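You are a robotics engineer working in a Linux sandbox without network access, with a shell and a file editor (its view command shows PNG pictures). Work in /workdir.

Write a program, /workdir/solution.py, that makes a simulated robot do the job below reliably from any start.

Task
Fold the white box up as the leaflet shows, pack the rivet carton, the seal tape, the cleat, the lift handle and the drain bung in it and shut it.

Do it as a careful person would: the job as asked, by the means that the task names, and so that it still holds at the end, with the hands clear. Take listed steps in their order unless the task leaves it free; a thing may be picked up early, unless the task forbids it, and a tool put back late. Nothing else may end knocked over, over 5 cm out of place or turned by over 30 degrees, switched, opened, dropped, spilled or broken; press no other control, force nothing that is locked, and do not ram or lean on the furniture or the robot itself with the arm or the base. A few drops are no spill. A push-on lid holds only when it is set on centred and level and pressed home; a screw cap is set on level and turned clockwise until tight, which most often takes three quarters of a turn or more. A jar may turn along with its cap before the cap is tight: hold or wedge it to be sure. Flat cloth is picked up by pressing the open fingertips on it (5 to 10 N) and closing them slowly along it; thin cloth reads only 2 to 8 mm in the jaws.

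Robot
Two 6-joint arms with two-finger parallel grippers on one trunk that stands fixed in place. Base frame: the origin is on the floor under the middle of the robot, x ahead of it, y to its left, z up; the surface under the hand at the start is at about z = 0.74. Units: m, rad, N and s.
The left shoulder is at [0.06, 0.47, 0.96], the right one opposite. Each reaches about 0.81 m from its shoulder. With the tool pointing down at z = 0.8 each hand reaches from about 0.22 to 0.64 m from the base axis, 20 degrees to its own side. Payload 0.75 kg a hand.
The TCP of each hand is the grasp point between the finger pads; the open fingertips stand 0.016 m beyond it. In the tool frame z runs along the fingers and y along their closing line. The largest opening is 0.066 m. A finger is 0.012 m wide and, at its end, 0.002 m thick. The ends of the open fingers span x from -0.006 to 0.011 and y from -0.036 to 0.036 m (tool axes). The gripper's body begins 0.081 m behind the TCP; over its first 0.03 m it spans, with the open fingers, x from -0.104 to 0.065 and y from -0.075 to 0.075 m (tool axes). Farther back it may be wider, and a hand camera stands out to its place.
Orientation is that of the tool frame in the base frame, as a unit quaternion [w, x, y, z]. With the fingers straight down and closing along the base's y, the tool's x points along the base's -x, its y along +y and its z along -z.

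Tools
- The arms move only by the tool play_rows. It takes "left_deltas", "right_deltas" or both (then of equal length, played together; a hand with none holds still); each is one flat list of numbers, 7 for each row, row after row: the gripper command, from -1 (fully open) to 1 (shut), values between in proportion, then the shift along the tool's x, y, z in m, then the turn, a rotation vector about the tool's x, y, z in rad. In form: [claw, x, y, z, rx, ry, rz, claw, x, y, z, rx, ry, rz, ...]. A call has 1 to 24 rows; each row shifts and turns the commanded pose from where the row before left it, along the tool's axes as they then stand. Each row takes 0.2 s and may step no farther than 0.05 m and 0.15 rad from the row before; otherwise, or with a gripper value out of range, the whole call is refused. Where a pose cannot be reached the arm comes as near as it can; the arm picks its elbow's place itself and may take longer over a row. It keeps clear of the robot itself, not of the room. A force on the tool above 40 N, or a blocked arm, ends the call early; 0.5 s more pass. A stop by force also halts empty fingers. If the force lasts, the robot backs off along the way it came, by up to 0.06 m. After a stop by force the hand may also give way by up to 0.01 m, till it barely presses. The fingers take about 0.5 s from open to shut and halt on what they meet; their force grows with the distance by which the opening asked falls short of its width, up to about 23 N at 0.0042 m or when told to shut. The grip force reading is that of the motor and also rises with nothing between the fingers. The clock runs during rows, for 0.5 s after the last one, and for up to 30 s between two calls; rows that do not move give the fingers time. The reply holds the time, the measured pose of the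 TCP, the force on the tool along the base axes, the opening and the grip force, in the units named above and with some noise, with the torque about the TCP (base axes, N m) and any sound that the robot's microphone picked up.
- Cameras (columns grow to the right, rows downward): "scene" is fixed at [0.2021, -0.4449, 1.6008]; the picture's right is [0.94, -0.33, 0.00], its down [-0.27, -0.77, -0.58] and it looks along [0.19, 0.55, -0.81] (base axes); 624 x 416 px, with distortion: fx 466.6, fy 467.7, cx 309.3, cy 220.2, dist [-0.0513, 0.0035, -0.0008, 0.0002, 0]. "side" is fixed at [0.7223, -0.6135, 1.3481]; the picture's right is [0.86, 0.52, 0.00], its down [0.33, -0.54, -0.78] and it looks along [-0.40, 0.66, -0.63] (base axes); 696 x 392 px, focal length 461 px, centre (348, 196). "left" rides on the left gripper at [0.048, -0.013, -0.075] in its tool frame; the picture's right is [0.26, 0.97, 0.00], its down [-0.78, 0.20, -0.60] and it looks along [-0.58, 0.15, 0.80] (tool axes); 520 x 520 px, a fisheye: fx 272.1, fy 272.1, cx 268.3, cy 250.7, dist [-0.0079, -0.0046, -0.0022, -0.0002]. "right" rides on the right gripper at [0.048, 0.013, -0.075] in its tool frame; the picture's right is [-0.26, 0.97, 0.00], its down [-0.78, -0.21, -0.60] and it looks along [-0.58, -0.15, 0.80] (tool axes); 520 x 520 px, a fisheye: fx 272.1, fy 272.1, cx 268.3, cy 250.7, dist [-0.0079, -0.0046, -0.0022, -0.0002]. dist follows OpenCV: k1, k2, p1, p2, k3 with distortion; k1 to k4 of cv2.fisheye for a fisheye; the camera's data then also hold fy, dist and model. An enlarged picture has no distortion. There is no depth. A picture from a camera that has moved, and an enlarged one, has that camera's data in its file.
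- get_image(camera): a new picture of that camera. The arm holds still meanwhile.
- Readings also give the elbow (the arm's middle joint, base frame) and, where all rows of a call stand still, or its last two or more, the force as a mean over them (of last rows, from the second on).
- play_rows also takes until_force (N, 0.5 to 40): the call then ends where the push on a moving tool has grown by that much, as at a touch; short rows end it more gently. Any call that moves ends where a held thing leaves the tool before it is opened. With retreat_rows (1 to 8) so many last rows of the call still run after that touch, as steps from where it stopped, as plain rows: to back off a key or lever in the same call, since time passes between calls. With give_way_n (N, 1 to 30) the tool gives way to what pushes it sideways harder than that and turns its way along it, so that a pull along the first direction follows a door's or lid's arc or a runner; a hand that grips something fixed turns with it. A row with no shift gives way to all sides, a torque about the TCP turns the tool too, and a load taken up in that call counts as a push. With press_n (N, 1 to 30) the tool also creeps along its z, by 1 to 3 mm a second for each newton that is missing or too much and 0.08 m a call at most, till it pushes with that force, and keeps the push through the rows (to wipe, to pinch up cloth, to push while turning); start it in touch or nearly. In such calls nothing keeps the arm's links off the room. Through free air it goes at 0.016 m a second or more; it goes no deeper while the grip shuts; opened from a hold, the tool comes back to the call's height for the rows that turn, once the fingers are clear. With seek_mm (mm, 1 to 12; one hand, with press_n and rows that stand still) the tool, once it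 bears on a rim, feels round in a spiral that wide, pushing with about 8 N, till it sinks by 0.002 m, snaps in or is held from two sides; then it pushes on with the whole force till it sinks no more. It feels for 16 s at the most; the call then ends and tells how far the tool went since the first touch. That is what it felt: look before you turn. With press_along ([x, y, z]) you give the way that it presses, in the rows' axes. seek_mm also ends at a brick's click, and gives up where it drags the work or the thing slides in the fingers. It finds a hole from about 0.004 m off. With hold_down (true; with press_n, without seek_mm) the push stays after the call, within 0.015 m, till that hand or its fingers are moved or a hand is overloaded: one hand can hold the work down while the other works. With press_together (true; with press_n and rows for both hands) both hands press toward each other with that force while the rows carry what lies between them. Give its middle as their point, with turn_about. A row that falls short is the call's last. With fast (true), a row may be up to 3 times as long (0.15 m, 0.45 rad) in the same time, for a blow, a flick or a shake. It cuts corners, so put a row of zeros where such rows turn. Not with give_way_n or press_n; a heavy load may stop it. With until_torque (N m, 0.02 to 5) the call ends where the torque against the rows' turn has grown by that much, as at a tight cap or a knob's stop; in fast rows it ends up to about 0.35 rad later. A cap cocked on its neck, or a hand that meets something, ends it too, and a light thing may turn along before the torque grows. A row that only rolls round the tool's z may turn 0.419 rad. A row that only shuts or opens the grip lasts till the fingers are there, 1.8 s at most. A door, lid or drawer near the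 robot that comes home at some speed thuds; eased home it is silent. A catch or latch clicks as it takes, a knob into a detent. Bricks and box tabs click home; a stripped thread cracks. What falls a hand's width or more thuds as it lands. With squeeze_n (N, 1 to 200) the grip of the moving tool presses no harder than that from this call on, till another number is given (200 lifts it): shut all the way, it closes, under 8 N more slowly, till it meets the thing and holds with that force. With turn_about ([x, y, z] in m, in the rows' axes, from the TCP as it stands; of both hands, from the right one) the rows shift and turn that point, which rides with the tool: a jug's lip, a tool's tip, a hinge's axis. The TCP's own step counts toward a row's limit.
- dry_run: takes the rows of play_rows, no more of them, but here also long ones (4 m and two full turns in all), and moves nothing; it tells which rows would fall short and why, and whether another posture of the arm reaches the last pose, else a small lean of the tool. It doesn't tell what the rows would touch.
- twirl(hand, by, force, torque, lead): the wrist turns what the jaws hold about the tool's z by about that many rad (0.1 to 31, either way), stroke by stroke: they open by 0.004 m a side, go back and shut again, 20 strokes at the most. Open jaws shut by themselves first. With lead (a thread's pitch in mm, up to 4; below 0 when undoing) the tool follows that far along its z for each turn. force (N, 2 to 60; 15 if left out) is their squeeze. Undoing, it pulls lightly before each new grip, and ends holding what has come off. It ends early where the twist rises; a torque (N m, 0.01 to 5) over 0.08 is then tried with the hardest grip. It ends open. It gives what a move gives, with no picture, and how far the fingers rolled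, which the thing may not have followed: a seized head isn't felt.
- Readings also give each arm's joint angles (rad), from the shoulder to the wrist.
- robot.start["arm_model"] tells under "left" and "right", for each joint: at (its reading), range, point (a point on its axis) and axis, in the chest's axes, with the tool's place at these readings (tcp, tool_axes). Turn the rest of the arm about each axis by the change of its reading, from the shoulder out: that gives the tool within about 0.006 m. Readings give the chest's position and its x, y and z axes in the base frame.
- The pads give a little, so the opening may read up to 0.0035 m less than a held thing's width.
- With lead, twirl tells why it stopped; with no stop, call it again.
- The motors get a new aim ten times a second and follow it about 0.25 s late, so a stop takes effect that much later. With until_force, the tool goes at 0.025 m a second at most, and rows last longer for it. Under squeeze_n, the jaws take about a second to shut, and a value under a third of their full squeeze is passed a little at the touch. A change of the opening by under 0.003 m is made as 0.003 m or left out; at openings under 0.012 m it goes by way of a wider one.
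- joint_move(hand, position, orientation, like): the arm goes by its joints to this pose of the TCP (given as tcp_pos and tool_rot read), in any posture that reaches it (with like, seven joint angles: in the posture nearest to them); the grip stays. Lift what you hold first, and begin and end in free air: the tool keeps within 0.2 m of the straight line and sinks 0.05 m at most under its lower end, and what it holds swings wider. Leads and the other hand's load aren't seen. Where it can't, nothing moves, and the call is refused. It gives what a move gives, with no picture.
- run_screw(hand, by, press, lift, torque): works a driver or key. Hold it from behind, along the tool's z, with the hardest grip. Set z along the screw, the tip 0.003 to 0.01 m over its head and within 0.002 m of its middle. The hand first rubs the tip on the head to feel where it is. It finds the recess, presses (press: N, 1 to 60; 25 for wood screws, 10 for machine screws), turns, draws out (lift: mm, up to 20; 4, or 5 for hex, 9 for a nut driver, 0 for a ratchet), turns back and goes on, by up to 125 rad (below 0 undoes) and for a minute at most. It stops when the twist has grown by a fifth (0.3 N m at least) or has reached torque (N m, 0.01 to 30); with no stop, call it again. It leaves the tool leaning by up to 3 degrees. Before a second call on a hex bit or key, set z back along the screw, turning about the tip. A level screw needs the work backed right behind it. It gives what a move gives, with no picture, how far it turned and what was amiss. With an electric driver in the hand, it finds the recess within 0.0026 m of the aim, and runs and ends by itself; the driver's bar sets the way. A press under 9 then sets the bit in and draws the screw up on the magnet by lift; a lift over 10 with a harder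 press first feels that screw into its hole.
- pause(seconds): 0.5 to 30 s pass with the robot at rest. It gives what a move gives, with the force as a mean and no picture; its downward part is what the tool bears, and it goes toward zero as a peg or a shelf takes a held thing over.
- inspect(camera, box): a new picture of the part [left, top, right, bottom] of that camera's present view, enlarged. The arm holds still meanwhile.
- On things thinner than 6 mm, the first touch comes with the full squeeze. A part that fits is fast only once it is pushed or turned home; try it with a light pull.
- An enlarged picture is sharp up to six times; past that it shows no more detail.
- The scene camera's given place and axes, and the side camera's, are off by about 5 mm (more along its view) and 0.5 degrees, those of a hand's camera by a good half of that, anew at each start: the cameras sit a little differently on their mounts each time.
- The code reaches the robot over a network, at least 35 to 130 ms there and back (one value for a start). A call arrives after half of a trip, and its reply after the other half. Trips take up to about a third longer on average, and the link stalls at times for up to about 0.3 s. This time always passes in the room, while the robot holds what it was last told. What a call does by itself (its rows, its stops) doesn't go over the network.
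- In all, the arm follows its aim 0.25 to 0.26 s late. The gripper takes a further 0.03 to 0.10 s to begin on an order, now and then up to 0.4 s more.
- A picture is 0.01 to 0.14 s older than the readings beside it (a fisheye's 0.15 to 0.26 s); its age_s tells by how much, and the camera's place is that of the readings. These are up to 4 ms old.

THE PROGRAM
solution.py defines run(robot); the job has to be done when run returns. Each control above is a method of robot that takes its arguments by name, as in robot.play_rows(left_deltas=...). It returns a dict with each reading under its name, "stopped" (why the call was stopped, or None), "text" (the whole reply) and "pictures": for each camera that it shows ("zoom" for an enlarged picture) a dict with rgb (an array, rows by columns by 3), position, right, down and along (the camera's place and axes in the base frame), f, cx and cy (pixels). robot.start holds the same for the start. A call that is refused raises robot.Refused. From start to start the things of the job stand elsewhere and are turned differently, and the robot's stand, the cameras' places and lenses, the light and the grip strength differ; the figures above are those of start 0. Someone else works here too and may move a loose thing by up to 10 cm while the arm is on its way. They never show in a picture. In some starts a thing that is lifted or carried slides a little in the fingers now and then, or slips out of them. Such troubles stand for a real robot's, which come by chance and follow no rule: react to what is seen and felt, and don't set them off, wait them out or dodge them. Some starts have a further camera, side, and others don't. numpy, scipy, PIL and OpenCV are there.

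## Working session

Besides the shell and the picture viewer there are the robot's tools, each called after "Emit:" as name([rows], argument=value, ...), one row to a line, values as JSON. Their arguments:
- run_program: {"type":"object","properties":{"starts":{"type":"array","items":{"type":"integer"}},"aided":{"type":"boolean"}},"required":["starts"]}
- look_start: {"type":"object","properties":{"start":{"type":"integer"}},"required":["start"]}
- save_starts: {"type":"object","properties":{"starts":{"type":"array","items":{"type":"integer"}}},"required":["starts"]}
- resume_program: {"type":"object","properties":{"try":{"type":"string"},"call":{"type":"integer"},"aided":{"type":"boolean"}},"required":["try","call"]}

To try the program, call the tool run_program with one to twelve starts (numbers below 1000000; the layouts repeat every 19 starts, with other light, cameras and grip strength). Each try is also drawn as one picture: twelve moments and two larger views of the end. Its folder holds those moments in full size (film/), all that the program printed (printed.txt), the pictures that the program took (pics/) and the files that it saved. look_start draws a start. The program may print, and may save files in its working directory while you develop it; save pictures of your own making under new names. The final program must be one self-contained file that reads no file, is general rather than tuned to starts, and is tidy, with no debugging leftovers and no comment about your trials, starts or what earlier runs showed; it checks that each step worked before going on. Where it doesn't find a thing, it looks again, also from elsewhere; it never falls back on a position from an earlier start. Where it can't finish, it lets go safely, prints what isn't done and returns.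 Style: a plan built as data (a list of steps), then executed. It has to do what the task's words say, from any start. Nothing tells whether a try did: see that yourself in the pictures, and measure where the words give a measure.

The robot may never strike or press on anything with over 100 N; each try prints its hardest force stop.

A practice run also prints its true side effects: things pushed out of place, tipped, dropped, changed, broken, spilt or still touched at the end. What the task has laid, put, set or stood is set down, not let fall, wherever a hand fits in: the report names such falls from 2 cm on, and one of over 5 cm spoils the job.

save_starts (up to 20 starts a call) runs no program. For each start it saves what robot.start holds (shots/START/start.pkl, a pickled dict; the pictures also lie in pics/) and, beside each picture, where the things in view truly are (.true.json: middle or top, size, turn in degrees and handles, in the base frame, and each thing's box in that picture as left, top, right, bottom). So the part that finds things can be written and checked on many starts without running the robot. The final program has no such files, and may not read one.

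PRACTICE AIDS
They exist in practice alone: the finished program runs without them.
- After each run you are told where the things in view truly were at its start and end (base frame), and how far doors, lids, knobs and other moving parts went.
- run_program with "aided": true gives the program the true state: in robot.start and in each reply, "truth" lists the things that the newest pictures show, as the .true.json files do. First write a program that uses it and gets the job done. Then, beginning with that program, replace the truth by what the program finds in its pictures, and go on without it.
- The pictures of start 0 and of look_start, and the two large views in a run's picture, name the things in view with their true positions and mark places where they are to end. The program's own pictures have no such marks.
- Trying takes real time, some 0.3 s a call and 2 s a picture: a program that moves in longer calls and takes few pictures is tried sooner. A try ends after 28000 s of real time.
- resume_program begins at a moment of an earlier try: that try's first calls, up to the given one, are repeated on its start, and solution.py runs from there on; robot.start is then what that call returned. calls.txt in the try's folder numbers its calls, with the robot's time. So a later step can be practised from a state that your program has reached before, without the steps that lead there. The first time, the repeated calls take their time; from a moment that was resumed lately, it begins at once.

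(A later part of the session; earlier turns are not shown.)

Emit:
run_program(starts=[1,5,7,9,11,14], aided=true)

```text
start 1: the program ran to its end; ended at 657 s after 354 calls; force stops 0; side effects: kit box front is still touched; kit box inner is still touched; picture: runs/055_start1/film.png
truly, at the start (base frame, m): white box middle [0.31, 0.175, 0.741], turned -1.0 degrees; rivet carton middle [0.394, -0.08, 0.75], turned -134.0 degrees; white box inside top [0.31, 0.177, 0.743], turned -1.0 degrees; seal tape middle [0.524, -0.23, 0.749], turned -107.0 degrees; cleat middle [0.368, -0.257, 0.749], turned 150.0 degrees; lift handle middle [0.513, -0.061, 0.75], turned 115.0 degrees; drain bung middle [0.295, -0.109, 0.75], turned 32.0 degrees; voltmeter middle [0.455, -0.345, 0.754], turned -86.0 degrees; lamp rocker middle [0.37, -0.33, 0.759], turned -87.0 degrees; cube relay middle [0.53, -0.355, 0.758], turned -85.0 degrees; lamp rocker middle [0.37, -0.386, 0.759], turned -94.0 degrees; power outlet barrel middle [0.455, -0.42, 0.76], turned -90.0 degrees; cube relay middle [0.53, -0.421, 0.758], turned -93.0 degrees; lamp rocker middle [0.37, -0.442, 0.759], turned -88.0 degrees; white box front wall middle [0.308, 0.074, 0.741], turned to -0.0 degrees (shut 90.0, open 0.0); white box wall top middle [0.307, 0.046, 0.741], turned to -0.0 degrees (shut 90.0, open 0.0)
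truly, at the end (base frame, m): white box middle [0.357, 0.097, 0.742], turned 5.0 degrees; rivet carton middle [0.394, -0.08, 0.75], turned -134.0 degrees; white box inside top [0.357, 0.099, 0.743], turned 5.0 degrees; seal tape middle [0.524, -0.23, 0.749], turned -107.0 degrees; cleat middle [0.368, -0.257, 0.749], turned 150.0 degrees; lift handle middle [0.513, -0.061, 0.75], turned 115.0 degrees; drain bung middle [0.295, -0.109, 0.75], turned 32.0 degrees; white box inner wall middle [0.363, 0.027, 0.768], turned to 98.8 degrees (shut 90.0, open 0.0); white box front wall middle [0.363, 0.021, 0.767], turned to 89.6 degrees (shut 90.0, open 0.0); white box wall top middle [0.363, 0.024, 0.791], turned to 81.7 degrees (shut 90.0, open 0.0); white box left front ear middle [0.291, 0.018, 0.767], turned to 89.6 degrees (shut 90.0, open 0.0); white box right front ear middle [0.435, 0.03, 0.766], turned to 89.6 degrees (shut 90.0, open 0.0); white box left side middle [0.256, 0.089, 0.767], turned to 89.8 degrees (shut 90.0, open 0.0); white box lid flap middle [0.338, 0.341, 0.871], turned to 0.5 degrees (shut 90.0, open 0.0); white box right side middle [0.458, 0.106, 0.766], turned to 89.7 degrees (shut 90.0, open 0.0); white box right lid wing middle [0.446, 0.269, 0.831], turned to 74.5 degrees (shut 90.0, open 0.0)
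truly, parts that move: white box front wall turns from 90 (shut) to 0 (open) degrees: -0 at the start, -3.1 to 90.5 on the way, 89.6 at the end; white box wall top turns from 90 (shut) to 0 (open) degrees: -0 at the start, -0.1 to 97.5 on the way, 81.7 at the end; white box lid flap turns from 90 (shut) to 0 (open) degrees: 0 at the start, -11 to 1.2 on the way, 0.5 at the end; white box lid turns from 90 (shut) to 0 (open) degrees: 0 at the start, -7.2 to 12.5 on the way, 0.2 at the end; white box left lid wing turns from 90 (shut) to 0 (open) degrees: 0 at the start, 0 to 0.3 on the way, 0.3 at the end; white box back wall turns from 90 (shut) to 0 (open) degrees: -0 at the start, -1 to 40.3 on the way, 37.8 at the end; white box right back ear turns from 90 (shut) to 0 (open) degrees: 0 at the start, -25.2 to 151.2 on the way, 85.6 at the end; white box right side turns from 90 (shut) to 0 (open) degrees: 0 at the start, 0 to 147.1 on the way, 89.7 at the end

start 5: the program ran to its end; ended at 254 s after 149 calls; force stops 0; side effects: none; picture: runs/055_start5/film.png
truly, at the start (base frame, m): white box middle [0.388, 0.142, 0.741], turned -21.0 degrees; rivet carton middle [0.361, -0.146, 0.75], turned 108.0 degrees; white box inside top [0.389, 0.144, 0.743], turned -21.0 degrees; seal tape middle [0.649, -0.194, 0.749], turned -98.0 degrees; cleat middle [0.51, -0.297, 0.749], turned 33.0 degrees; lift handle middle [0.499, -0.057, 0.75], turned 178.0 degrees; drain bung middle [0.538, -0.183, 0.75], turned 31.0 degrees; white box front wall middle [0.352, 0.048, 0.741], turned to -0.0 degrees (shut 90.0, open 0.0); white box wall top middle [0.342, 0.022, 0.741], turned to -0.0 degrees (shut 90.0, open 0.0); white box inner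 wall middle [0.333, -0.004, 0.741], turned to -0.0 degrees (shut 90.0, open 0.0); white box left front ear middle [0.234, 0.091, 0.741], turned to -0.0 degrees (shut 90.0, open 0.0); white box left side middle [0.27, 0.187, 0.741], turned to 0.0 degrees (shut 90.0, open 0.0); white box right front ear middle [0.47, 0.002, 0.741], turned to -0.0 degrees (shut 90.0, open 0.0); white box right side middle [0.506, 0.098, 0.741], turned to 0.0 degrees (shut 90.0, open 0.0); white box back wall middle [0.424, 0.237, 0.741], turned to -0.0 degrees (shut 90.0, open 0.0); white box left back ear middle [0.305, 0.281, 0.741], turned to 0.0 degrees (shut 90.0, open 0.0)
truly, at the end (base frame, m): white box middle [0.309, 0.221, 0.742], turned 14.0 degrees; rivet carton middle [0.361, -0.146, 0.75], turned 108.0 degrees; white box inside top [0.309, 0.222, 0.743], turned 14.0 degrees; seal tape middle [0.649, -0.194, 0.749], turned -98.0 degrees; cleat middle [0.51, -0.297, 0.749], turned 33.0 degrees; lift handle middle [0.499, -0.057, 0.75], turned 178.0 degrees; drain bung middle [0.538, -0.183, 0.75], turned 31.0 degrees; white box right side middle [0.432, 0.251, 0.744], turned to 5.8 degrees (shut 90.0, open 0.0); white box right front ear middle [0.456, 0.151, 0.745], turned to 1.3 degrees (shut 90.0, open 0.0); white box right back ear middle [0.407, 0.349, 0.744], turned to 0.6 degrees (shut 90.0, open 0.0); white box front wall middle [0.334, 0.122, 0.742], turned to -0.4 degrees (shut 90.0, open 0.0); white box back wall middle [0.285, 0.319, 0.742], turned to 0.1 degrees (shut 90.0, open 0.0); white box wall top middle [0.34, 0.095, 0.742], turned to 0.1 degrees (shut 90.0, open 0.0); white box inner wall middle [0.347, 0.069, 0.742], turned to 0.2 degrees (shut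 90.0, open 0.0); white box right lid wing middle [0.374, 0.443, 0.742], turned to 0.1 degrees (shut 90.0, open 0.0); white box lid middle [0.262, 0.412, 0.742], turned to -0.0 degrees (shut 90.0, open 0.0)
truly, parts that move: white box front wall turns from 90 (shut) to 0 (open) degrees: -0 at the start, -7.8 to -0 on the way, -0.4 at the end; white box wall top turns from 90 (shut) to 0 (open) degrees: -0 at the start, -0 to 1.6 on the way, 0.1 at the end; white box inner wall turns from 90 (shut) to 0 (open) degrees: -0 at the start, -0 to 1.2 on the way, 0.2 at the end; white box left front ear turns from 90 (shut) to 0 (open) degrees: -0 at the start, -0 to -0 on the way, 0 at the end; white box left side turns from 90 (shut) to 0 (open) degrees: 0 at the start, 0 to 0.1 on the way, 0.1 at the end; white box right front ear turns from 90 (shut) to 0 (open) degrees: -0 at the start, -8.7 to 1.9 on the way, 1.3 at the end; white box right side turns from 90 (shut) to 0 (open) degrees: 0 at the start, 0 to 15.5 on the way, 5.8 at the end; white box back wall turns from 90 (shut) to 0 (open) degrees: -0 at the start, -0 to 1.6 on the way, 0.1 at the end

start 7: the program ran to its end; ended at 1095 s after 598 calls; force stops 0; side effects: kit box lid is still touched; picture: runs/055_start7/film.png
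truly, at the start (base frame, m): white box middle [0.354, 0.163, 0.741], turned 20.0 degrees; rivet carton middle [0.525, -0.121, 0.75], turned 4.0 degrees; white box inside top [0.353, 0.165, 0.743], turned 20.0 degrees; seal tape middle [0.54, -0.244, 0.749], turned -53.0 degrees; cleat middle [0.602, -0.03, 0.749], turned 145.0 degrees; lift handle middle [0.435, -0.082, 0.75], turned -31.0 degrees; drain bung middle [0.323, -0.115, 0.75], turned 19.0 degrees; lamp rocker middle [0.37, -0.33, 0.759], turned -87.0 degrees; white box left side middle [0.235, 0.121, 0.741], turned to 0.0 degrees (shut 90.0, open 0.0); white box front wall middle [0.388, 0.068, 0.741], turned to -0.0 degrees (shut 90.0, open 0.0); white box back wall middle [0.32, 0.259, 0.741], turned to -0.0 degrees (shut 90.0, open 0.0); voltmeter middle [0.455, -0.345, 0.754], turned -86.0 degrees; lamp rocker middle [0.37, -0.386, 0.759], turned -94.0 degrees; white box wall top middle [0.397, 0.042, 0.741], turned to -0.0 degrees (shut 90.0, open 0.0); white box left front ear middle [0.269, 0.025, 0.741], turned to -0.0 degrees (shut 90.0, open 0.0); white box left back ear middle [0.201, 0.216, 0.741], turned to 0.0 degrees (shut 90.0, open 0.0)
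truly, at the end (base frame, m): white box middle [0.354, 0.021, 0.741], turned -10.0 degrees; rivet carton middle [0.389, 0.044, 0.753], turned 80.0 degrees; white box inside top [0.354, 0.022, 0.743], turned -10.0 degrees; seal tape middle [0.329, 0.004, 0.752], turned 34.0 degrees; cleat middle [0.298, 0.059, 0.752], turned -99.0 degrees; lift handle middle [0.426, 0.033, 0.753], turned -100.0 degrees; drain bung middle [0.339, 0.055, 0.753], turned 81.0 degrees; white box lid middle [0.355, 0.028, 0.811], turned to 73.0 degrees (shut 90.0, open 0.0); white box back wall middle [0.366, 0.096, 0.766], turned to 90.5 degrees (shut 90.0, open 0.0); white box lid flap middle [0.341, -0.055, 0.819], turned to 52.3 degrees (shut 90.0, open 0.0); white box wall top middle [0.341, -0.052, 0.791], turned to 81.2 degrees (shut 90.0, open 0.0); white box left back ear middle [0.293, 0.105, 0.766], turned to 90.0 degrees (shut 90.0, open 0.0); white box front wall middle [0.341, -0.055, 0.766], turned to 89.5 degrees (shut 90.0, open 0.0); white box right back ear middle [0.439, 0.08, 0.766], turned to 90.0 degrees (shut 90.0, open 0.0); white box inner wall middle [0.342, -0.048, 0.767], turned to 97.9 degrees (shut 90.0, open 0.0); white box left lid wing middle [0.259, 0.036, 0.794], turned to 93.3 degrees (shut 90.0, open 0.0)
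truly, parts that move: white box left side turns from 90 (shut) to 0 (open) degrees: 0 at the start, 0 to 148.7 on the way, 89.6 at the end; white box front wall turns from 90 (shut) to 0 (open) degrees: -0 at the start, -2.3 to 90.6 on the way, 89.5 at the end; white box back wall turns from 90 (shut) to 0 (open) degrees: -0 at the start, -1 to 90.6 on the way, 90.5 at the end; white box wall top turns from 90 (shut) to 0 (open) degrees: -0 at the start, -0.1 to 97.6 on the way, 81.2 at the end; white box left front ear turns from 90 (shut) to 0 (open) degrees: -0 at the start, -28.7 to 153.7 on the way, 89.6 at the end; white box left back ear turns from 90 (shut) to 0 (open) degrees: 0 at the start, -29 to 155.7 on the way, 90 at the end; white box lid flap turns from 90 (shut) to 0 (open) degrees: 0 at the start, -11 to 117.2 on the way, 52.3 at the end; white box lid turns from 90 (shut) to 0 (open) degrees: -0 at the start, -7.3 to 73 on the way, 73 at the end

start 9: the program ran to its end; ended at 272 s after 166 calls; force stops 0; side effects: none; picture: runs/055_start9/film.png
truly, at the start (base frame, m): white box middle [0.275, 0.279, 0.741], turned -27.0 degrees; rivet carton middle [0.364, -0.12, 0.75], turned 20.0 degrees; white box inside top [0.276, 0.28, 0.743], turned -27.0 degrees; seal tape middle [0.525, -0.033, 0.749], turned 166.0 degrees; cleat middle [0.623, 0.074, 0.749], turned -3.0 degrees; lift handle middle [0.476, 0.068, 0.75], turned 15.0 degrees; drain bung middle [0.353, 0.027, 0.75], turned 4.0 degrees; lamp rocker middle [0.32, -0.18, 0.759], turned -87.0 degrees; white box right front ear middle [0.342, 0.13, 0.741], turned to -0.0 degrees (shut 90.0, open 0.0); lamp rocker middle [0.32, -0.236, 0.759], turned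 -94.0 degrees; voltmeter middle [0.405, -0.195, 0.754], turned -86.0 degrees; white box inner wall middle [0.205, 0.139, 0.741], turned to -0.0 degrees (shut 90.0, open 0.0); white box wall top middle [0.217, 0.163, 0.741], turned to -0.0 degrees (shut 90.0, open 0.0); white box front wall middle [0.23, 0.188, 0.741], turned to -0.0 degrees (shut 90.0, open 0.0); cube relay middle [0.48, -0.205, 0.758], turned -85.0 degrees; lamp rocker middle [0.32, -0.292, 0.759], turned -88.0 degrees
truly, at the end (base frame, m): white box middle [0.254, 0.249, 0.742], turned 22.0 degrees; rivet carton middle [0.364, -0.12, 0.75], turned 20.0 degrees; white box inside top [0.253, 0.251, 0.743], turned 22.0 degrees; seal tape middle [0.525, -0.033, 0.749], turned 166.0 degrees; cleat middle [0.623, 0.074, 0.749], turned -3.0 degrees; lift handle middle [0.476, 0.068, 0.75], turned 15.0 degrees; drain bung middle [0.353, 0.027, 0.75], turned 4.0 degrees; white box right side middle [0.371, 0.297, 0.742], turned to 0.0 degrees (shut 90.0, open 0.0); white box right front ear middle [0.409, 0.202, 0.742], turned to 1.3 degrees (shut 90.0, open 0.0); white box right back ear middle [0.333, 0.39, 0.742], turned to 0.0 degrees (shut 90.0, open 0.0); white box front wall middle [0.292, 0.156, 0.742], turned to 0.0 degrees (shut 90.0, open 0.0); white box wall top middle [0.303, 0.13, 0.742], turned to -0.0 degrees (shut 90.0, open 0.0); white box back wall middle [0.216, 0.343, 0.742], turned to 0.0 degrees (shut 90.0, open 0.0); white box inner wall middle [0.313, 0.104, 0.742], turned to 0.0 degrees (shut 90.0, open 0.0); white box right lid wing middle [0.286, 0.479, 0.742], turned to 0.1 degrees (shut 90.0, open 0.0); leaflet middle [0.635, 0.401, 0.873], turned -97.0 degrees
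truly, parts that move: white box right front ear turns from 90 (shut) to 0 (open) degrees: -0 at the start, -0 to 1.3 on the way, 1.3 at the end; white box inner wall turns from 90 (shut) to 0 (open) degrees: -0 at the start, -0 to 0.1 on the way, 0 at the end; white box wall top turns from 90 (shut) to 0 (open) degrees: -0 at the start, -0.1 to -0 on the way, -0 at the end; white box front wall turns from 90 (shut) to 0 (open) degrees: -0 at the start, -0.1 to -0 on the way, 0 at the end; white box left back ear turns from 90 (shut) to 0 (open) degrees: 0 at the start, 0 to 0 on the way, 0 at the end; white box back wall turns from 90 (shut) to 0 (open) degrees: -0 at the start, -0 to -0 on the way, 0 at the end; white box left lid wing turns from 90 (shut) to 0 (open) degrees: 0 at the start, 0 to 0.1 on the way, 0.1 at the end; white box lid turns from 90 (shut) to 0 (open) degrees: 0 at the start, 0 to 0 on the way, -0 at the end

start 11: the program ran to its end; ended at 1143 s after 664 calls; force stops 0; side effects: none; picture: runs/055_start11/film.png
truly, at the start (base frame, m): white box middle [0.436, 0.242, 0.741], turned 36.0 degrees; rivet carton middle [0.559, 0.044, 0.75], turned -89.0 degrees; white box inside top [0.435, 0.244, 0.743], turned 36.0 degrees; seal tape middle [0.622, -0.07, 0.749], turned -14.0 degrees; cleat middle [0.489, -0.026, 0.749], turned 74.0 degrees; lift handle middle [0.269, 0.052, 0.75], turned -88.0 degrees; drain bung middle [0.295, -0.041, 0.75], turned -7.0 degrees; white box back wall middle [0.376, 0.324, 0.741], turned to -0.0 degrees (shut 90.0, open 0.0); white box left back ear middle [0.275, 0.249, 0.741], turned to 0.0 degrees (shut 90.0, open 0.0); white box lid middle [0.319, 0.401, 0.741],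 turned to 0.0 degrees (shut 90.0, open 0.0); white box left side middle [0.334, 0.168, 0.741], turned to 0.0 degrees (shut 90.0, open 0.0); white box left lid wing middle [0.224, 0.335, 0.741], turned to 0.0 degrees (shut 90.0, open 0.0); white box right back ear middle [0.478, 0.398, 0.741], turned to 0.0 degrees (shut 90.0, open 0.0); white box right side middle [0.538, 0.317, 0.741], turned to 0.0 degrees (shut 90.0, open 0.0); white box front wall middle [0.496, 0.161, 0.741], turned to -0.0 degrees (shut 90.0, open 0.0); white box right lid wing middle [0.411, 0.472, 0.741], turned to 0.0 degrees (shut 90.0, open 0.0)
truly, at the end (base frame, m): white box middle [0.405, 0.079, 0.741], turned -18.0 degrees; rivet carton middle [0.437, 0.074, 0.753], turned -108.0 degrees; white box inside top [0.405, 0.08, 0.743], turned -18.0 degrees; seal tape middle [0.375, 0.06, 0.752], turned 53.0 degrees; cleat middle [0.343, 0.093, 0.752], turned 71.0 degrees; lift handle middle [0.469, 0.061, 0.753], turned -108.0 degrees; drain bung middle [0.397, 0.113, 0.753], turned 71.0 degrees; horn rocker middle [0.37, -0.398, 0.759], turned -92.0 degrees; lamp rocker middle [0.37, -0.342, 0.759], turned -88.0 degrees; lamp rocker middle [0.37, -0.286, 0.759], turned -94.0 degrees; main switch grip middle [0.455, -0.388, 0.756], turned -96.0 degrees; lamp rocker middle [0.37, -0.23, 0.759], turned -87.0 degrees; power outlet barrel middle [0.455, -0.32, 0.76], turned -90.0 degrees; voltmeter middle [0.455, -0.245, 0.754], turned -86.0 degrees; cube relay middle [0.53, -0.321, 0.758], turned -93.0 degrees; white box left back ear middle [0.357, 0.172, 0.766], turned to 89.4 degrees (shut 90.0, open 0.0)
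truly, parts that move: white box back wall turns from 90 (shut) to 0 (open) degrees: -0 at the start, -1 to 90.5 on the way, 87.6 at the end; white box left back ear turns from 90 (shut) to 0 (open) degrees: 0 at the start, -39.6 to 155.1 on the way, 89.4 at the end; white box lid turns from 90 (shut) to 0 (open) degrees: 0 at the start, -6.5 to 95.1 on the way, 95 at the end; white box left side turns from 90 (shut) to 0 (open) degrees: 0 at the start, 0 to 151.6 on the way, 89.7 at the end; white box left lid wing turns from 90 (shut) to 0 (open) degrees: 0 at the start, 0 to 164.9 on the way, 93.5 at the end; white box right back ear turns from 90 (shut) to 0 (open) degrees: 0 at the start, -20.9 to 154 on the way, 89.4 at the end; white box right side turns from 90 (shut) to 0 (open) degrees: 0 at the start, 0 to 145.5 on the way, 89.7 at the end; white box front wall turns from 90 (shut) to 0 (open) degrees: -0 at the start, -2.9 to 90.6 on the way, 89.4 at the end

start 14: the program ran to its end; ended at 677 s after 399 calls; force stops 0; side effects: kit box front is still touched; kit box inner is still touched; picture: runs/055_start14/film.png
truly, at the start (base frame, m): white box middle [0.423, 0.274, 0.741], turned -19.0 degrees; rivet carton middle [0.64, 0.089, 0.75], turned 65.0 degrees; white box inside top [0.423, 0.276, 0.743], turned -19.0 degrees; seal tape middle [0.5, 0.009, 0.749], turned 42.0 degrees; cleat middle [0.401, -0.061, 0.749], turned -170.0 degrees; lift handle middle [0.431, -0.177, 0.75], turned 175.0 degrees; drain bung middle [0.538, -0.121, 0.75], turned -26.0 degrees; white box inner wall middle [0.373, 0.126, 0.741], turned to -0.0 degrees (shut 90.0, open 0.0); white box wall top middle [0.382, 0.152, 0.741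], turned to -0.0 degrees (shut 90.0, open 0.0); white box front wall middle [0.391, 0.178, 0.741], turned to -0.0 degrees (shut 90.0, open 0.0); white box left front ear middle [0.271, 0.217, 0.741], turned to -0.0 degrees (shut 90.0, open 0.0); white box left side middle [0.303, 0.315, 0.741], turned to 0.0 degrees (shut 90.0, open 0.0); white box right front ear middle [0.51, 0.137, 0.741], turned to -0.0 degrees (shut 90.0, open 0.0); white box right side middle [0.542, 0.234, 0.741], turned to 0.0 degrees (shut 90.0, open 0.0); lamp rocker middle [0.42, -0.23, 0.759], turned -87.0 degrees; white box back wall middle [0.455, 0.37, 0.741], turned to -0.0 degrees (shut 90.0, open 0.0)
truly, at the end (base frame, m): white box middle [0.331, 0.13, 0.742], turned 5.0 degrees; rivet carton middle [0.64, 0.089, 0.75], turned 65.0 degrees; white box inside top [0.331, 0.132, 0.743], turned 5.0 degrees; seal tape middle [0.5, 0.009, 0.749], turned 42.0 degrees; cleat middle [0.401, -0.061, 0.749], turned -170.0 degrees; lift handle middle [0.431, -0.177, 0.75], turned 175.0 degrees; drain bung middle [0.538, -0.121, 0.75], turned -26.0 degrees; white box inner wall middle [0.337, 0.06, 0.767], turned to 98.8 degrees (shut 90.0, open 0.0); white box front wall middle [0.338, 0.053, 0.766], turned to 89.6 degrees (shut 90.0, open 0.0); white box wall top middle [0.338, 0.057, 0.791], turned to 81.7 degrees (shut 90.0, open 0.0); white box left front ear middle [0.266, 0.05, 0.766], turned to 89.6 degrees (shut 90.0, open 0.0); white box right front ear middle [0.41, 0.064, 0.766], turned to 89.6 degrees (shut 90.0, open 0.0); white box left lid wing middle [0.199, 0.292, 0.817], turned to -0.0 degrees (shut 90.0, open 0.0); white box left side middle [0.23, 0.12, 0.766], turned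 to 89.8 degrees (shut 90.0, open 0.0); white box lid flap middle [0.308, 0.369, 0.876], turned to -2.8 degrees (shut 90.0, open 0.0); white box right side middle [0.432, 0.139, 0.766], turned to 89.6 degrees (shut 90.0, open 0.0)
truly, parts that move: white box inner wall turns from 90 (shut) to 0 (open) degrees: -0 at the start, -0 to 111.4 on the way, 98.8 at the end; white box wall top turns from 90 (shut) to 0 (open) degrees: -0 at the start, -0 to 97.5 on the way, 81.7 at the end; white box front wall turns from 90 (shut) to 0 (open) degrees: -0 at the start, -2.3 to 90.6 on the way, 89.6 at the end; white box left front ear turns from 90 (shut) to 0 (open) degrees: -0 at the start, -42.3 to 154 on the way, 89.6 at the end; white box left side turns from 90 (shut) to 0 (open) degrees: 0 at the start, 0 to 152.5 on the way, 89.8 at the end; white box right front ear turns from 90 (shut) to 0 (open) degrees: -0 at the start, -25.8 to 153.1 on the way, 89.6 at the end; white box right side turns from 90 (shut) to 0 (open) degrees: 0 at the start, 0 to 147.4 on the way, 89.6 at the end; white box back wall turns from 90 (shut) to 0 (open) degrees: -0 at the start, -2.4 to 32.6 on the way, 30.9 at the end
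```

```bash
cd /workdir; bash dev/t.sh 055
```

```text
# 055_start1 283 fold the far wing t=534.4
?? call 26 (-2, 'right joints', 19) survey>tour
?? call 192 (-1, 'right joints', 7) raise_front
TROUBLE 292 crease the far wing - the wing was not pinched flat ['crease_wing']
TROUBLE 322 crease the far wing - the wing was not pinched flat ['crease_wing']
TROUBLE 353 crease the far wing - the wing was not pinched flat ['crease_wing']
# 055_start11 664 take the hands away t=1142.6
?? call 45 (-2, 'right joints', 0) fold_side>make_room>slide>press
?? call 47 (-1, 'right things', 0) fold_side>make_room>slide>lift
TROUBLE 51 fold the far side up - the box is not seen where it should be ['fold_side', 'make_room', 'slide', 'watch']
?? call 69 (-2, 'right joints', 0) fold_side>make_room>slide>press
?? call 71 (-1, 'right things', 0) fold_side>make_room>slide>lift
TROUBLE 75 fold the far side up - the box is not seen where it should be ['fold_side', 'make_room', 'slide', 'watch']
?? call 196 (-3, 'left things', 0) fold_side>start_side
?? call 312 (-1, 'left things', 0) roll_front>make_room>drag>let_go
?? call 404 (-1, 'left things', 0) fold_wing>make_room>drag>take
?? call 405 (-1, 'left things', 0) fold_wing>make_room>drag>take
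?? call 406 (-1, 'left things', 0) fold_wing>make_room>drag>take
?? call 479 (-2, 'left joints', 0) pack>shift
?? call 480 (-2, 'left joints', 0) pack>shift
TROUBLE 563 pack the lift handle - the fingers met something ['pack', 'shift']
TROUBLE 620 shut the lid - the flap did not go in ['shut_lid']
# 055_start14 347 crease the far wing t=605.1
?? call 261 (-1, 'left deck', 0) roll_front>make_room>drag>let_go
!! call 278 ['stopped in row 1 (right hand): the held thing left the tool; the commanded pose is now the measured one'] stopped in row 1 (right hand): the held 
!! call 352 ["left hand out of reach, approached as far as the arm can: row 2 (row 2: the arm would meet the robot's body; short by 0.013 m and 0.017 rad)"] Non
TROUBLE 352 fold the near wing - a hand could not reach ['fold_wing', 'take']
!! call 354 ["left hand out of reach, approached as far as the arm can: row 1 (row 1: the arm would meet the robot's body; short by 0.003 m and 0.017 rad)"] Non
!! call 375 ["left hand out of reach, approached as far as the arm can: row 12 (row 12: the arm would meet the robot's body; short by 0.006 m and 0.0 rad)"] Non
TROUBLE 375 fold the near wing - a hand could not reach ['fold_wing', 'go']
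!! call 398 ["left hand out of reach, approached as far as the arm can: row 12 (row 12: the arm would meet the robot's body; short by 0.008 m and 0.0 rad)"] Non
TROUBLE 398 fold the near wing - a hand could not reach ['fold_wing', 'go']
# 055_start5 39 find the blank and the things t=78.8
TROUBLE 98 fold the far side up - the side did not come off the table ['fold_side', 'start_side']
TROUBLE 120 fold the far side up - the ear was not pinched ['fold_side', 'start_side']
TROUBLE 148 fold the far side up - the side did not come off the table ['fold_side', 'start_side']
# 055_start7 527 pack the drain bung t=966.5
?? call 142 (-4, 'the other arm', 7) fold_side>raise_side
?? call 147 (-6, 'the other arm', 0) fold_side>raise_side
?? call 231 (-2, 'right joints', 7) raise_front
TROUBLE 325 crease the far wing - the wing was not pinched flat ['crease_wing']
TROUBLE 460 pack the cleat - the fingers met something ['pack', 'shift']
?? call 479 (-2, 'right joints', 0) pack>shift
?? call 480 (-2, 'right joints', 0) pack>shift
TROUBLE 533 shut the lid - the box is not seen where it should be ['shut_lid', 'watch']
TROUBLE 565 shut the lid - the flap did not go in ['shut_lid']
TROUBLE 597 shut the lid - the flap did not go in ['shut_lid']
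# 055_start9 40 find the blank and the things t=77.1
?? call 26 (-2, 'right joints', 19) survey>tour
?? call 49 (-1, 'right joints', 4) fold_side>make_room>slide
?? call 50 (-1, 'right joints', 0) fold_side>make_room>slide>lift
TROUBLE 106 fold the far side up - the side did not come off the table ['fold_side', 'start_side']
TROUBLE 135 fold the far side up - the side did not come off the table ['fold_side', 'start_side']
TROUBLE 165 fold the far side up - the side did not come off the table ['fold_side', 'start_side']
```

```bash
cd /workdir && bash dev/p.sh 055_start5 39 | grep -v "^thing"; echo; bash dev/p.sh 055_start9 40 | grep -v "^thing"
```

```text
== 39 find the blank and the things
place -63 > 5 [325. 213. 5.] ['9 right joints@0', '6 left joints@0']
seen 52 1107/1178 off[1 0]0
seen 63 1090/1213 off[1 -1]-0
seen 72 960/1073 off[2 0]0
seen 81 955/1086 off[2 -1]-0
seen 86 655/741 off[2 -1]-0
90 pinch | l [124.6 -128.7 0.7] e[2.6 1.8 0.7] F[6.9 -5.5 1.2] g34.8
!! call 91 LEFT l9
seen 98 749/818 far~4 off[2 -1]0 far=4
TROUBLE 98 fold the far side up - the side did not come off the table ['fold_side', 'start_side']
pic 99 off[2 -1]0
seen 109 1018/1112 far~3 ffe~1 fbe~0 off[2 0]-0 fbe=0 ffe=0
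seen 114 676/723 off[2 -1]-0
120 pinch | l [125. -128.3 0.8] e[3. 2.2 0.8] F[6.5 -6.5 2.7] g33.0
TROUBLE 120 fold the far side up - the ear was not pinched ['fold_side', 'start_side']
pic 121 off[1 5]2
seen 131 950/1055 far~4 ffe~0 fbe~0 off[2 -1]-1 far=5 fbe=0 ffe=-0
seen 136 651/699 off[2 -1]-0
140 pinch | l [125.9 -128.8 0.7] e[3.9 1.7 0.7] F[5.9 -5.3 2.2] g35.0
!! call 141 LEFT l9
seen 148 684/746 far~5 off[2 -1]-0 far=6
TROUBLE 148 fold the far side up - the side did not come off the table ['fold_side', 'start_side']
pic 149 off[2 -1]-0
== 149 end

== 40 find the blank and the things
place -43 > 5 [310. 260. -2.] ['7 right joints@0', '11 left things@0']
?? call 49 (-1, 'right joints', 4) fold_side>make_room>slide
?? call 50 (-1, 'right joints', 0) fold_side>make_room>slide>lift
seen 54 944/1006 off[5 3]-0
seen 64 827/882 off[4 2]-0
seen 76 877/940 off[5 3]1
seen 87 889/929 off[5 2]0
seen 92 856/896 off[6 2]0
98 pinch | l [124.7 -128.5 0.7] e[2.7 2. 0.7] F[5.4 -2.6 1.1] g34.3
!! call 99 LEFT l7
seen 106 856/904 far~-0 off[6 1]0 far=0
TROUBLE 106 fold the far side up - the side did not come off the table ['fold_side', 'start_side']
pic 107 off[6 1]0
seen 117 1273/1368 far~-1 ffe~1 fbe~0 off[5 1]0 fbe=0 ffe=1
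seen 122 741/796 off[6 1]0
127 pinch | l [124. -130.3 0.6] e[2. 0.2 0.6] F[5.3 -3.3 0.7] g34.3
!! call 128 LEFT l7
seen 135 755/796 far~-0 off[6 0]0 far=0
TROUBLE 135 fold the far side up - the side did not come off the table ['fold_side', 'start_side']
pic 136 off[6 0]0
seen 146 1204/1367 far~-1 ffe~2 fbe~0 off[6 1]0 far=0 fbe=0 ffe=1
seen 151 694/738 off[6 0]0 top=-0(4)
157 pinch | l [125. -127.9 0.7] e[3. 2.6 0.7] F[5.1 -4.4 0.5] g34.3
!! call 158 LEFT l7
seen 165 685/730 far~0 off[6 -1]0 far=0 top=-0(4)
TROUBLE 165 fold the far side up - the side did not come off the table ['fold_side', 'start_side']
pic 166 off[6 -1]0
== 166 end
```

```bash
cd /workdir && cat > dev/poses.py <<'E'
import pickle,sys,glob,numpy as np
for r in sys.argv[3:]:
  for d in sorted(glob.glob(f'/workdir/runs/{r}*')):
    L=pickle.load(open(d+'/log.pkl','rb')); out=[];last=None
    for e in L:
        if e['kind']=='pic' and int(sys.argv[1])<=e['n']<=int(sys.argv[2]):
            for t in e['truth'] or []:
                if t['name']=='white box':
                    p=(round(t['centre'][0]*1000),round(t['centre'][1]*1000),round(t['yaw']))
                    if last is None or np.abs(np.subtract(p,last)).max()>1: out.append(f"{e['n']}:{p[0]},{p[1]},{p[2]}"); last=p
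    print(d[-11:],*out)
E
python3 dev/poses.py 0 170 055; grep -h -A2 " pinch |" runs/05[25]*/out.txt | grep -v "^--" | sed -E 's/ +/ /g; s/\[.stopped in row ([0-9]+).*/LEFT\1/' | grep -v "over\|TROUBLE\|??\|pic " | sed -E 's/seen.*(far|near)~/~/; s/off.*//; s/pinch . l \[[^]]*\]//' | tr '\n' ' ' | sed 's/  */ /g' | fold -w 400
```

```text
/055_start1 2:310,175,-1 53:300,174,3 67:298,177,5 79:401,201,2 99:406,198,-2 144:391,202,-3 158:393,204,-3
055_start11 2:436,242,36 48:465,249,11 72:435,233,-2 96:409,236,-10 109:402,240,-13 121:396,243,-15 134:391,247,-18 156:370,254,-10
055_start14 2:423,274,-19 50:361,258,-13 63:345,256,-9 72:341,261,-7 91:326,261,-1 118:422,212,-15 135:428,207,-18 166:427,205,-18
/055_start5 2:388,142,-21 49:357,211,-6 60:342,218,-1 69:333,215,2 96:321,213,9 121:319,219,11 125:314,220,9 146:309,221,14
/055_start7 2:354,163,20 48:324,180,19 71:321,181,18 91:315,177,21 118:415,206,-2 134:422,203,-6 146:425,204,-6 163:423,203,-6
/055_start9 2:275,279,-27 51:290,282,-17 61:301,278,-9 73:306,275,-7 84:311,270,-5 104:293,269,3 133:274,258,13 163:254,249,22
96 e[1.9 1.7 0.3] F[ 7.1 -6.4 1.3] g35.1 !! call 97 LEFT14 ~16 141 e[1. 0.9 0.6] F[-5.7 7.3 10.9] g34.2 ~21 92 e[1.7 3.2 0.4] F[ 9. -4.8 1.4] g34.3 !! call 93 LEFT14 ~19 139 e[0.2 0.1 0.6] F[-4.7 5.7 10.6] g34.0 ~20 71 e[2.5 4. 0.6] F[ 6.5 -3.1 0.4] g34.8 ~21 118 e[-4.6 1.8 0.7] F[-5. 7. 9.3] g34.8 ~21 97 e[2.8 1.6 0.5] F[ 4.6 -6.8 0.2] g34.3 !! call 98 LEFT13 ~17 143 e[-3.3 0.4 0.8] F[-5.4 6.6 10
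. ] g35.1 ~21 48 e[2.6 1.7 0.3] F[ 6.6 -5.7 2.2] g35.1 ~21 94 e[-4.6 1.8 0.3] F[-4.6 6.9 8.1] g35.1 ~21 149 e[-0.1 3.4 -0.1] F[ 7.5 -2.5 0.2] g33.6 !! call 150 LEFT13 ~16 196 e[-2.7 2.1 0.4] F[-4.9 4.6 7.9] g34.3 ~21 86 e[0.6 3.4 0.1] F[ 6.3 -3. 0.7] g34.8 ~20 130 e[-2.2 0.6 0.5] F[-6.6 4. 10. ] g34.8 ~21 90 e[2.6 1.8 0.7] F[ 6.9 -5.5 1.2] g34.8 !! call 91 LEFT9 ~4 120 e[3. 2.2 0.8] F[ 6.5 -6.5 2.
7] g33.0 140 e[3.9 1.7 0.7] F[ 5.9 -5.3 2.2] g35.0 !! call 141 LEFT9 ~5 85 e[3.3 0.8 0.2] F[ 5. -6.5 2.3] g35.4 ~21 129 e[-3.3 2.2 0.2] F[-5. 5.9 9.6] g35.2 ~21 98 e[2.7 2. 0.7] F[ 5.4 -2.6 1.1] g34.3 !! call 99 LEFT7 ~-0 127 e[2. 0.2 0.6] F[ 5.3 -3.3 0.7] g34.3 !! call 128 LEFT7 ~-0 157 e[3. 2.6 0.7] F[ 5.1 -4.4 0.5] g34.3 !! call 158 LEFT7 ~0 
```

```bash
cd /workdir && python3 - <<'E'
import pickle,glob,numpy as np
for d in sorted(glob.glob('runs/055*')):
    L=pickle.load(open(d+'/log.pkl','rb'))
    ns=[int(l.split()[0]) for l in open(d+'/out.txt') if ' pinch |' in l]
    print(d[-8:],[(e['n'],e['r']['left_gripper_force']) for e in L if e['kind']=='move' and e['n'] in ns], max(e['r']['left_gripper_force'] for e in L if e['kind']=='move'))
E
cat dev/mk.py; cat > dev/x1.py <<'E'
def experiment(j):
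    rig=j.rig; s=1; self=j
    def stop(*a): raise Trouble('x')
    j.start_side=stop
    try: j.fold_side(1)
    except Trouble: pass
    del j.start_side
    self.park("right")
    self.go("left", ear_skim(self.box, s, 106, -144), 0.014)
    self.watch("left"); snap('above')
    rig.move(speed=0.03, left=[ear_skim(self.box, s, 106, -144), ear_skim(self.box, s, 102, -143)])
    rig.settle("left", 0.001, (1, 0, 1))
    rig.move(speed=0.03, left=ear_skim(self.box, s, 102, -129.5))
    rig.move(speed=0.03, left=rig.goal["left"].but(push=-5 * UP))
    rig.move(rest=2, left=ear_pinch(self.box, s, 104, -130.5).but(gap=0.03))
    show("pinch", "left"); peek(120,-130,0.04,['left'],w=3)
    self.box.t[:2, 3] += (rig.tip("left")[:3, 3] - ear_pinch(self.box, s).p)[:2]
    for a in (6,12,18,24,30):
        rig.move(speed=0.06, left=ear_roll(self.box, s, [a]))
        show(a,"left"); peek(120,-130,0.04,['left'],w=3)
E
python3 dev/mk.py x1 055_start9 40
```

```text
5_start1 [(48, 31.9), (94, 31.5)] 33.6
_start11 [(149, 28.9), (196, 29.3)] 31.7
_start14 [(86, 31.6), (130, 31.7)] 33.5
5_start5 [(90, 21.1), (120, 10.5), (140, 16.8)] 21.1
5_start7 [(85, 25.7), (129, 25.6)] 27.6
5_start9 [(98, 16.8), (127, 19.2), (157, 19.2)] 19.2
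import sys,base64,glob
exp=sys.argv[1]; st=''
if len(sys.argv)>2: st=base64.b64encode(open(glob.glob(f'runs/{sys.argv[2]}*/snap_{sys.argv[3]}.pkl')[0],'rb').read()).decode()
parts=open('dev/parts.txt').read().split()
src=''.join(open(f'dev/{n}.py').read() for n in parts+['devtools',exp])+f'\nSTATE = "{st}"\n'
compile(src,'s','exec'); open('solution.py','w').write(src)
```

Emit:
resume_program(try="055_start9", call=40, aided=true)

```text
start 9: the program ran to its end; ended at 165 s after 77 calls; force stops 0; side effects: kit box inner is still touched; picture: runs/056_start9/film.png
truly, at the start (base frame, m): white box middle [0.275, 0.279, 0.741], turned -27.0 degrees; rivet carton middle [0.364, -0.12, 0.75], turned 20.0 degrees; white box inside top [0.276, 0.28, 0.743], turned -27.0 degrees; seal tape middle [0.525, -0.033, 0.749], turned 166.0 degrees; cleat middle [0.623, 0.074, 0.749], turned -3.0 degrees; lift handle middle [0.476, 0.068, 0.75], turned 15.0 degrees; drain bung middle [0.353, 0.027, 0.75], turned 4.0 degrees; lamp rocker middle [0.32, -0.18, 0.759], turned -87.0 degrees; white box right front ear middle [0.342, 0.13, 0.741], turned to -0.0 degrees (shut 90.0, open 0.0); lamp rocker middle [0.32, -0.236, 0.759], turned -94.0 degrees; voltmeter middle [0.405, -0.195, 0.754], turned -86.0 degrees; white box inner wall middle [0.205, 0.139, 0.741], turned to -0.0 degrees (shut 90.0, open 0.0); white box wall top middle [0.217, 0.163, 0.741], turned to -0.0 degrees (shut 90.0, open 0.0); white box front wall middle [0.23, 0.188, 0.741], turned to -0.0 degrees (shut 90.0, open 0.0); cube relay middle [0.48, -0.205, 0.758], turned -85.0 degrees; lamp rocker middle [0.32, -0.292, 0.759], turned -88.0 degrees
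truly, at the end (base frame, m): white box middle [0.294, 0.267, 0.742], turned 2.0 degrees; rivet carton middle [0.364, -0.12, 0.75], turned 20.0 degrees; white box inside top [0.294, 0.269, 0.743], turned 2.0 degrees; seal tape middle [0.525, -0.033, 0.749], turned 166.0 degrees; cleat middle [0.623, 0.074, 0.749], turned -3.0 degrees; lift handle middle [0.476, 0.068, 0.75], turned 15.0 degrees; drain bung middle [0.353, 0.027, 0.75], turned 4.0 degrees; white box right front ear middle [0.424, 0.169, 0.742], turned to 1.3 degrees (shut 90.0, open 0.0); white box inner wall middle [0.3, 0.111, 0.741], turned to 0.0 degrees (shut 90.0, open 0.0); white box wall top middle [0.299, 0.138, 0.741], turned to -0.0 degrees (shut 90.0, open 0.0); white box front wall middle [0.298, 0.166, 0.742], turned to -0.0 degrees (shut 90.0, open 0.0); white box right side middle [0.42, 0.272, 0.742], turned to 0.0 degrees (shut 90.0, open 0.0); white box left front ear middle [0.172, 0.161, 0.742], turned to 0.0 degrees (shut 90.0, open 0.0); white box right back ear middle [0.417, 0.372, 0.742], turned to 0.0 degrees (shut 90.0, open 0.0); white box back wall middle [0.291, 0.369, 0.742], turned to -0.0 degrees (shut 90.0, open 0.0); white box left side middle [0.168, 0.263, 0.742], turned to 0.2 degrees (shut 90.0, open 0.0)
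truly, parts that move: white box right front ear turns from 90 (shut) to 0 (open) degrees: -0 at the start, -0.2 to 1.3 on the way, 1.3 at the end; white box inner wall turns from 90 (shut) to 0 (open) degrees: -0 at the start, -0 to 0.1 on the way, 0 at the end; white box wall top turns from 90 (shut) to 0 (open) degrees: -0 at the start, -0.1 to 0.1 on the way, -0 at the end; white box front wall turns from 90 (shut) to 0 (open) degrees: -0 at the start, -0 to -0 on the way, -0 at the end; white box left back ear turns from 90 (shut) to 0 (open) degrees: 0 at the start, 0 to 0 on the way, 0 at the end; white box back wall turns from 90 (shut) to 0 (open) degrees: -0 at the start, -0 to -0 on the way, -0 at the end; white box left lid wing turns from 90 (shut) to 0 (open) degrees: 0 at the start, 0 to 0 on the way, 0 at the end; white box lid turns from 90 (shut) to 0 (open) degrees: 0 at the start, 0 to 0 on the way, 0 at the end
```

```bash
cd /workdir && bash dev/p.sh 056 88; python3 dev/mont.py 3 400 $(ls runs/056*/p*_left.jpg | tail -6)
```

```text
seen 93 878/943 off[4 3]-0
seen 98 850/894 off[5 3]-0
== 98 above
106 pinch | l [123.6 -131. 0.9] e[1.6 -0.5 0.9] F[3.5 -1.8 0.6] g34.7
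pic 107 off[-3 -4]5
108 6 | l [123. -132. 2.5] e[-0.2 -0. 0.2] F[3.7 -3.1 4.4] g34.5
pic 109 off[-4 -6]5 far=5
110 12 | l [122.9 -132.1 4.2] e[-0.1 -0.1 -0.4] F[2.8 -1.3 4.9] g34.3
pic 111 off[-5 -7]6 far=10
!! call 112 LEFT l1
112 18 | l [123.1 -132.2 6.1] e[0.5 -0.2 -0.7] F[2.4 -1.6 0.1] g31.3
pic 113 off[-8 -3]8 far=-0
114 24 | l [120.9 -130.8 7.5] e[-1. 1.2 -1.4] F[3.9 -4.1 -0.1] g30.9
pic 115 off[-8 -2]8
116 30 | l [120. -130.2 9.4] e[-1.1 1.8 -1.7] F[5. -3.4 -0.2] g30.9
pic 117 off[-9 -2]8
== 117 end
```

View /workdir/pics/a.png

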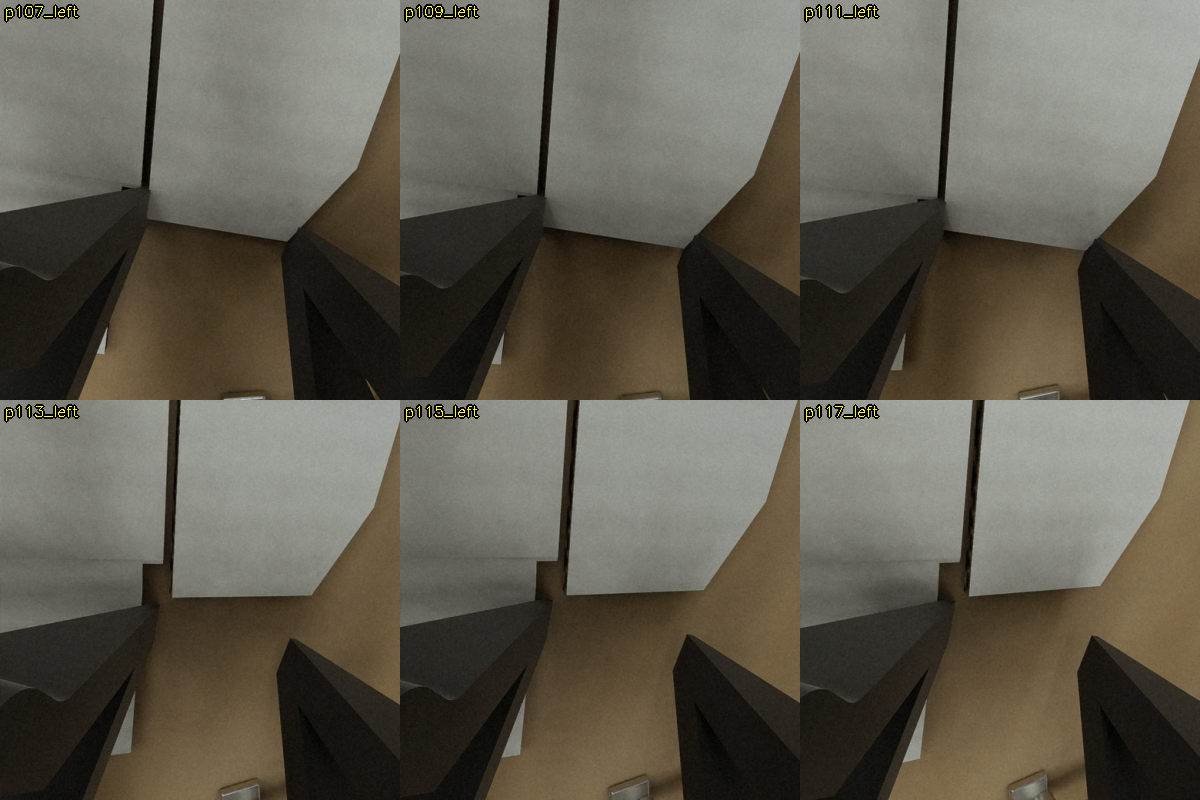

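```bash
cd /workdir && for i in 5 6 7 8; do echo "--e$i"; cut -c1-150 dev/e$i.py | head -19; done; python3 - <<'E'
import pickle,glob
o={}
for d in sorted(glob.glob('runs/0[2-5]*')):
    try:
        L=pickle.load(open(d+'/log.pkl','rb')); k=d.split('start')[1]
        o[k]=max(o.get(k,0),max(e['r']['left_gripper_force'] for e in L if e['kind']=='move'))
    except Exception: pass
print(o)
E
```

```text
--e5
def experiment(j):
    rig=j.rig; rng=np.random.default_rng(int(rig.reply['left_tcp_pos'][0]*1e4))
    rig.robot.log.append(dict(kind='start',r={k:v for k,v in rig.reply.items() if k!='pictures'},aims={h:rig.aims[h].copy() for h in HANDS}))
    for k in range(24):
        g={}
        for h in HANDS:
            while True:
                hd=rng.uniform(-30,30)-15*SIDE[h]; r=rng.uniform(.33,.72)
                p=shoulder(h)*[1,1,0]+level(-SIDE[h]*rng.uniform(55,70))*r+[0,0,rng.uniform(.83,.87)]
                G=Goal(p,aim(lean(rng.uniform(0,55),-62*SIDE[h]+rng.normal(0,40)),x=level(180-62*SIDE[h]+rng.uniform(-100,100))),0)
                q=rig.joints_for(h,G)
                if q[2]>0.6 and 0.35<q[4]<2 and abs(q[3])<1.4 and abs(q[5])<2.6 and .27<(p-.12*G.r[:,2])[0]<.46: break
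            g[h]=G
        h=HANDS[k//12]
        if k%12==0: rig.move(speed=.2,**PARK)
        rig.move(**{h:g[h]})
        for m in range(9):
            d=rng.normal(0,1,3); d=unit(d)*rng.choice([.002,.004,.008,.015,.025]) if m%3 else UP*rng.uniform(-.015,.015)
            G=rig.goal[h].but(d)
--e6
def experiment(j):
    rig=j.rig
    hold=j.at(30,-55,3,lean(50,85),x=level(180),gap=0)
    R=rz(j.box.yaw)
    rig.move(right=hold.but(push=(0,0,-24)))
    g0=rig.here('left')
    def up(dz,du=0,f=8,fz=0): return g0.but(R@[du,0,dz]/1000,gap=0,push=R@[f,0,fz])
    rig.move(speed=.06,left=[rig.goal['left'].but(gap=0),up(0,0,5),up(10,0,10),up(22,3,10),up(30,8,6)],rest=1,squeeze=12); show('closed'); print(rig.r
    peek(-110,0,.1)
    for dz,du,f in ((32,15,3),(32,24,0),(28,40,0)):
        if true_angle('left side')<3: break
        rig.move(speed=.03,left=up(dz,du,f),rest=2); show(dz,'left'); print(rig.reply['left_gripper_force']); peek(-110,0,.1)
    else:
        rig.move(left=rig.goal['left'].but(gap=OPEN),rest=2); show('open','left'); peek(-110,0,.1)
        rig.move(speed=.03,left=[up(32,10,0).but(gap=OPEN),up(60,-10,0).but(gap=OPEN)],rest=2); show('off'); peek(-110,0,.1)
        rig.robot.pause(seconds=5); peek(0,0,.2); return
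--e7
def experiment(j):
    rig=j.rig; R=rz(j.box.yaw)
    pin=j.at(-122,10,3,lean(35,-75),y=level(90),gap=0)
    def ear(a,gap,du=0,dw=0,r=59.5,fd=0):
        a=np.radians(a); return j.at(-126.2+du,-73-r*np.cos(a),r*np.sin(a)+dw,lean(0,0),x=level(-90),gap=gap,push=(0,0,-fd))
    print(np.degrees(rig.joints_for('right',ear(0,.044))),np.degrees(rig.joints_for('left',pin)))
    rig.move(speed=.2,left=[pin.but([0,0,.08]),pin.but([0,0,.015])],right=[ear(0,.044,dw=80),ear(0,.044,dw=12)])
    rig.settle('right',axes=(1,1,0),within=.0007); show('above')
    rig.move(speed=.03,left=pin.but(push=(0,0,-6)),right=ear(0,.044,fd=1)); show('down'); rig.look('right')
    rig.slide['right']*=0
    rig.move(right=ear(0,.030,2.5),rest=3); show('closed','right'); print(rig.reply['right_gripper_force']); rig.look('right')
    rig.move(speed=.06,right=[ear(a,.03,2.5) for a in (10,20,30,45)]); show('45','right'); peek(-120,-100,.1)
    rig.move(right=ear(45,.06,2.5),rest=2); peek(-120,-100,.1)
    a0=true_angle('left front ear')
    def stick(a,r=40,off=4,u=-127):
        a=np.radians(a); c,s=np.cos(a),np.sin(a)
        return j.at(u,-73-r*c-off*s,max(1.5+r*s-off*c,1),lean(55,90),x=level(180),gap=0)
    if a0>8:
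        rig.move(right=[ear(45,.06,dw=30),stick(0,80).but([0,0,.04]),stick(0,70),stick(0,50)],left=[pin.but([0,0,.01]),pin.but(R@[0,.05,.01]),pin.but(
--e8
def experiment(j):
    rig=j.rig; R=rz(j.box.yaw)
    pin=j.at(30,10,6,lean(30,-90),y=level(0),gap=.06)
    def ear(a,gap,du=0,dw=0,fd=0):
        r=24.7-du; c,s=np.cos(np.radians(a)),np.sin(np.radians(a))
        return j.at(-101.5-r*c-1.5*s,-134.3,1.5+r*s-1.5*c+dw,lean(a,180),x=level(-90),gap=gap,push=(0,0,-fd))
    print(np.degrees(rig.joints_for('right',ear(50,.044))),np.degrees(rig.joints_for('left',pin)))
    rig.move(speed=.2,left=[pin.but([0,0,.08]),pin.but([0,0,.015])],right=[ear(0,.044,dw=80),ear(0,.044,dw=12)])
    rig.settle('right',axes=(1,1,0),within=.0007)
    rig.move(speed=.03,left=pin.but(push=(0,0,-12)),right=ear(0,.044,fd=1)); show('down')
    rig.slide['right']*=0
    rig.move(right=ear(0,.030,2.5),rest=3); show('closed','right')
    for a in (15,30,48):
        rig.move(speed=.06,right=[ear(b,.03,2.5) for b in (a-8,a)],rest=2); show(a,'right'); print(rig.reply['right_ft_torque']); peek(-100,-60,.15)
    rig.move(right=ear(48,.06,2.5),rest=2); print(rig.reply['right_ft_torque']); peek(-100,-60,.15)
    a0=true_angle('left side')
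    def stick(a,v=-55):
        c,s=np.cos(np.radians(a)),np.sin(np.radians(a))
        if a<111: return j.at(-101.5-49*c-1.5*s-7,v,1.5+49*s-11.5,lean(0,0),x=level(90),gap=0)
{'8': 24.5, '3': 29.5, '9': 19.2, '0': 23.6, '13': 33.3, '14': 33.5, '1': 33.6, '11': 31.7, '5': 21.1, '7': 27.6}
```

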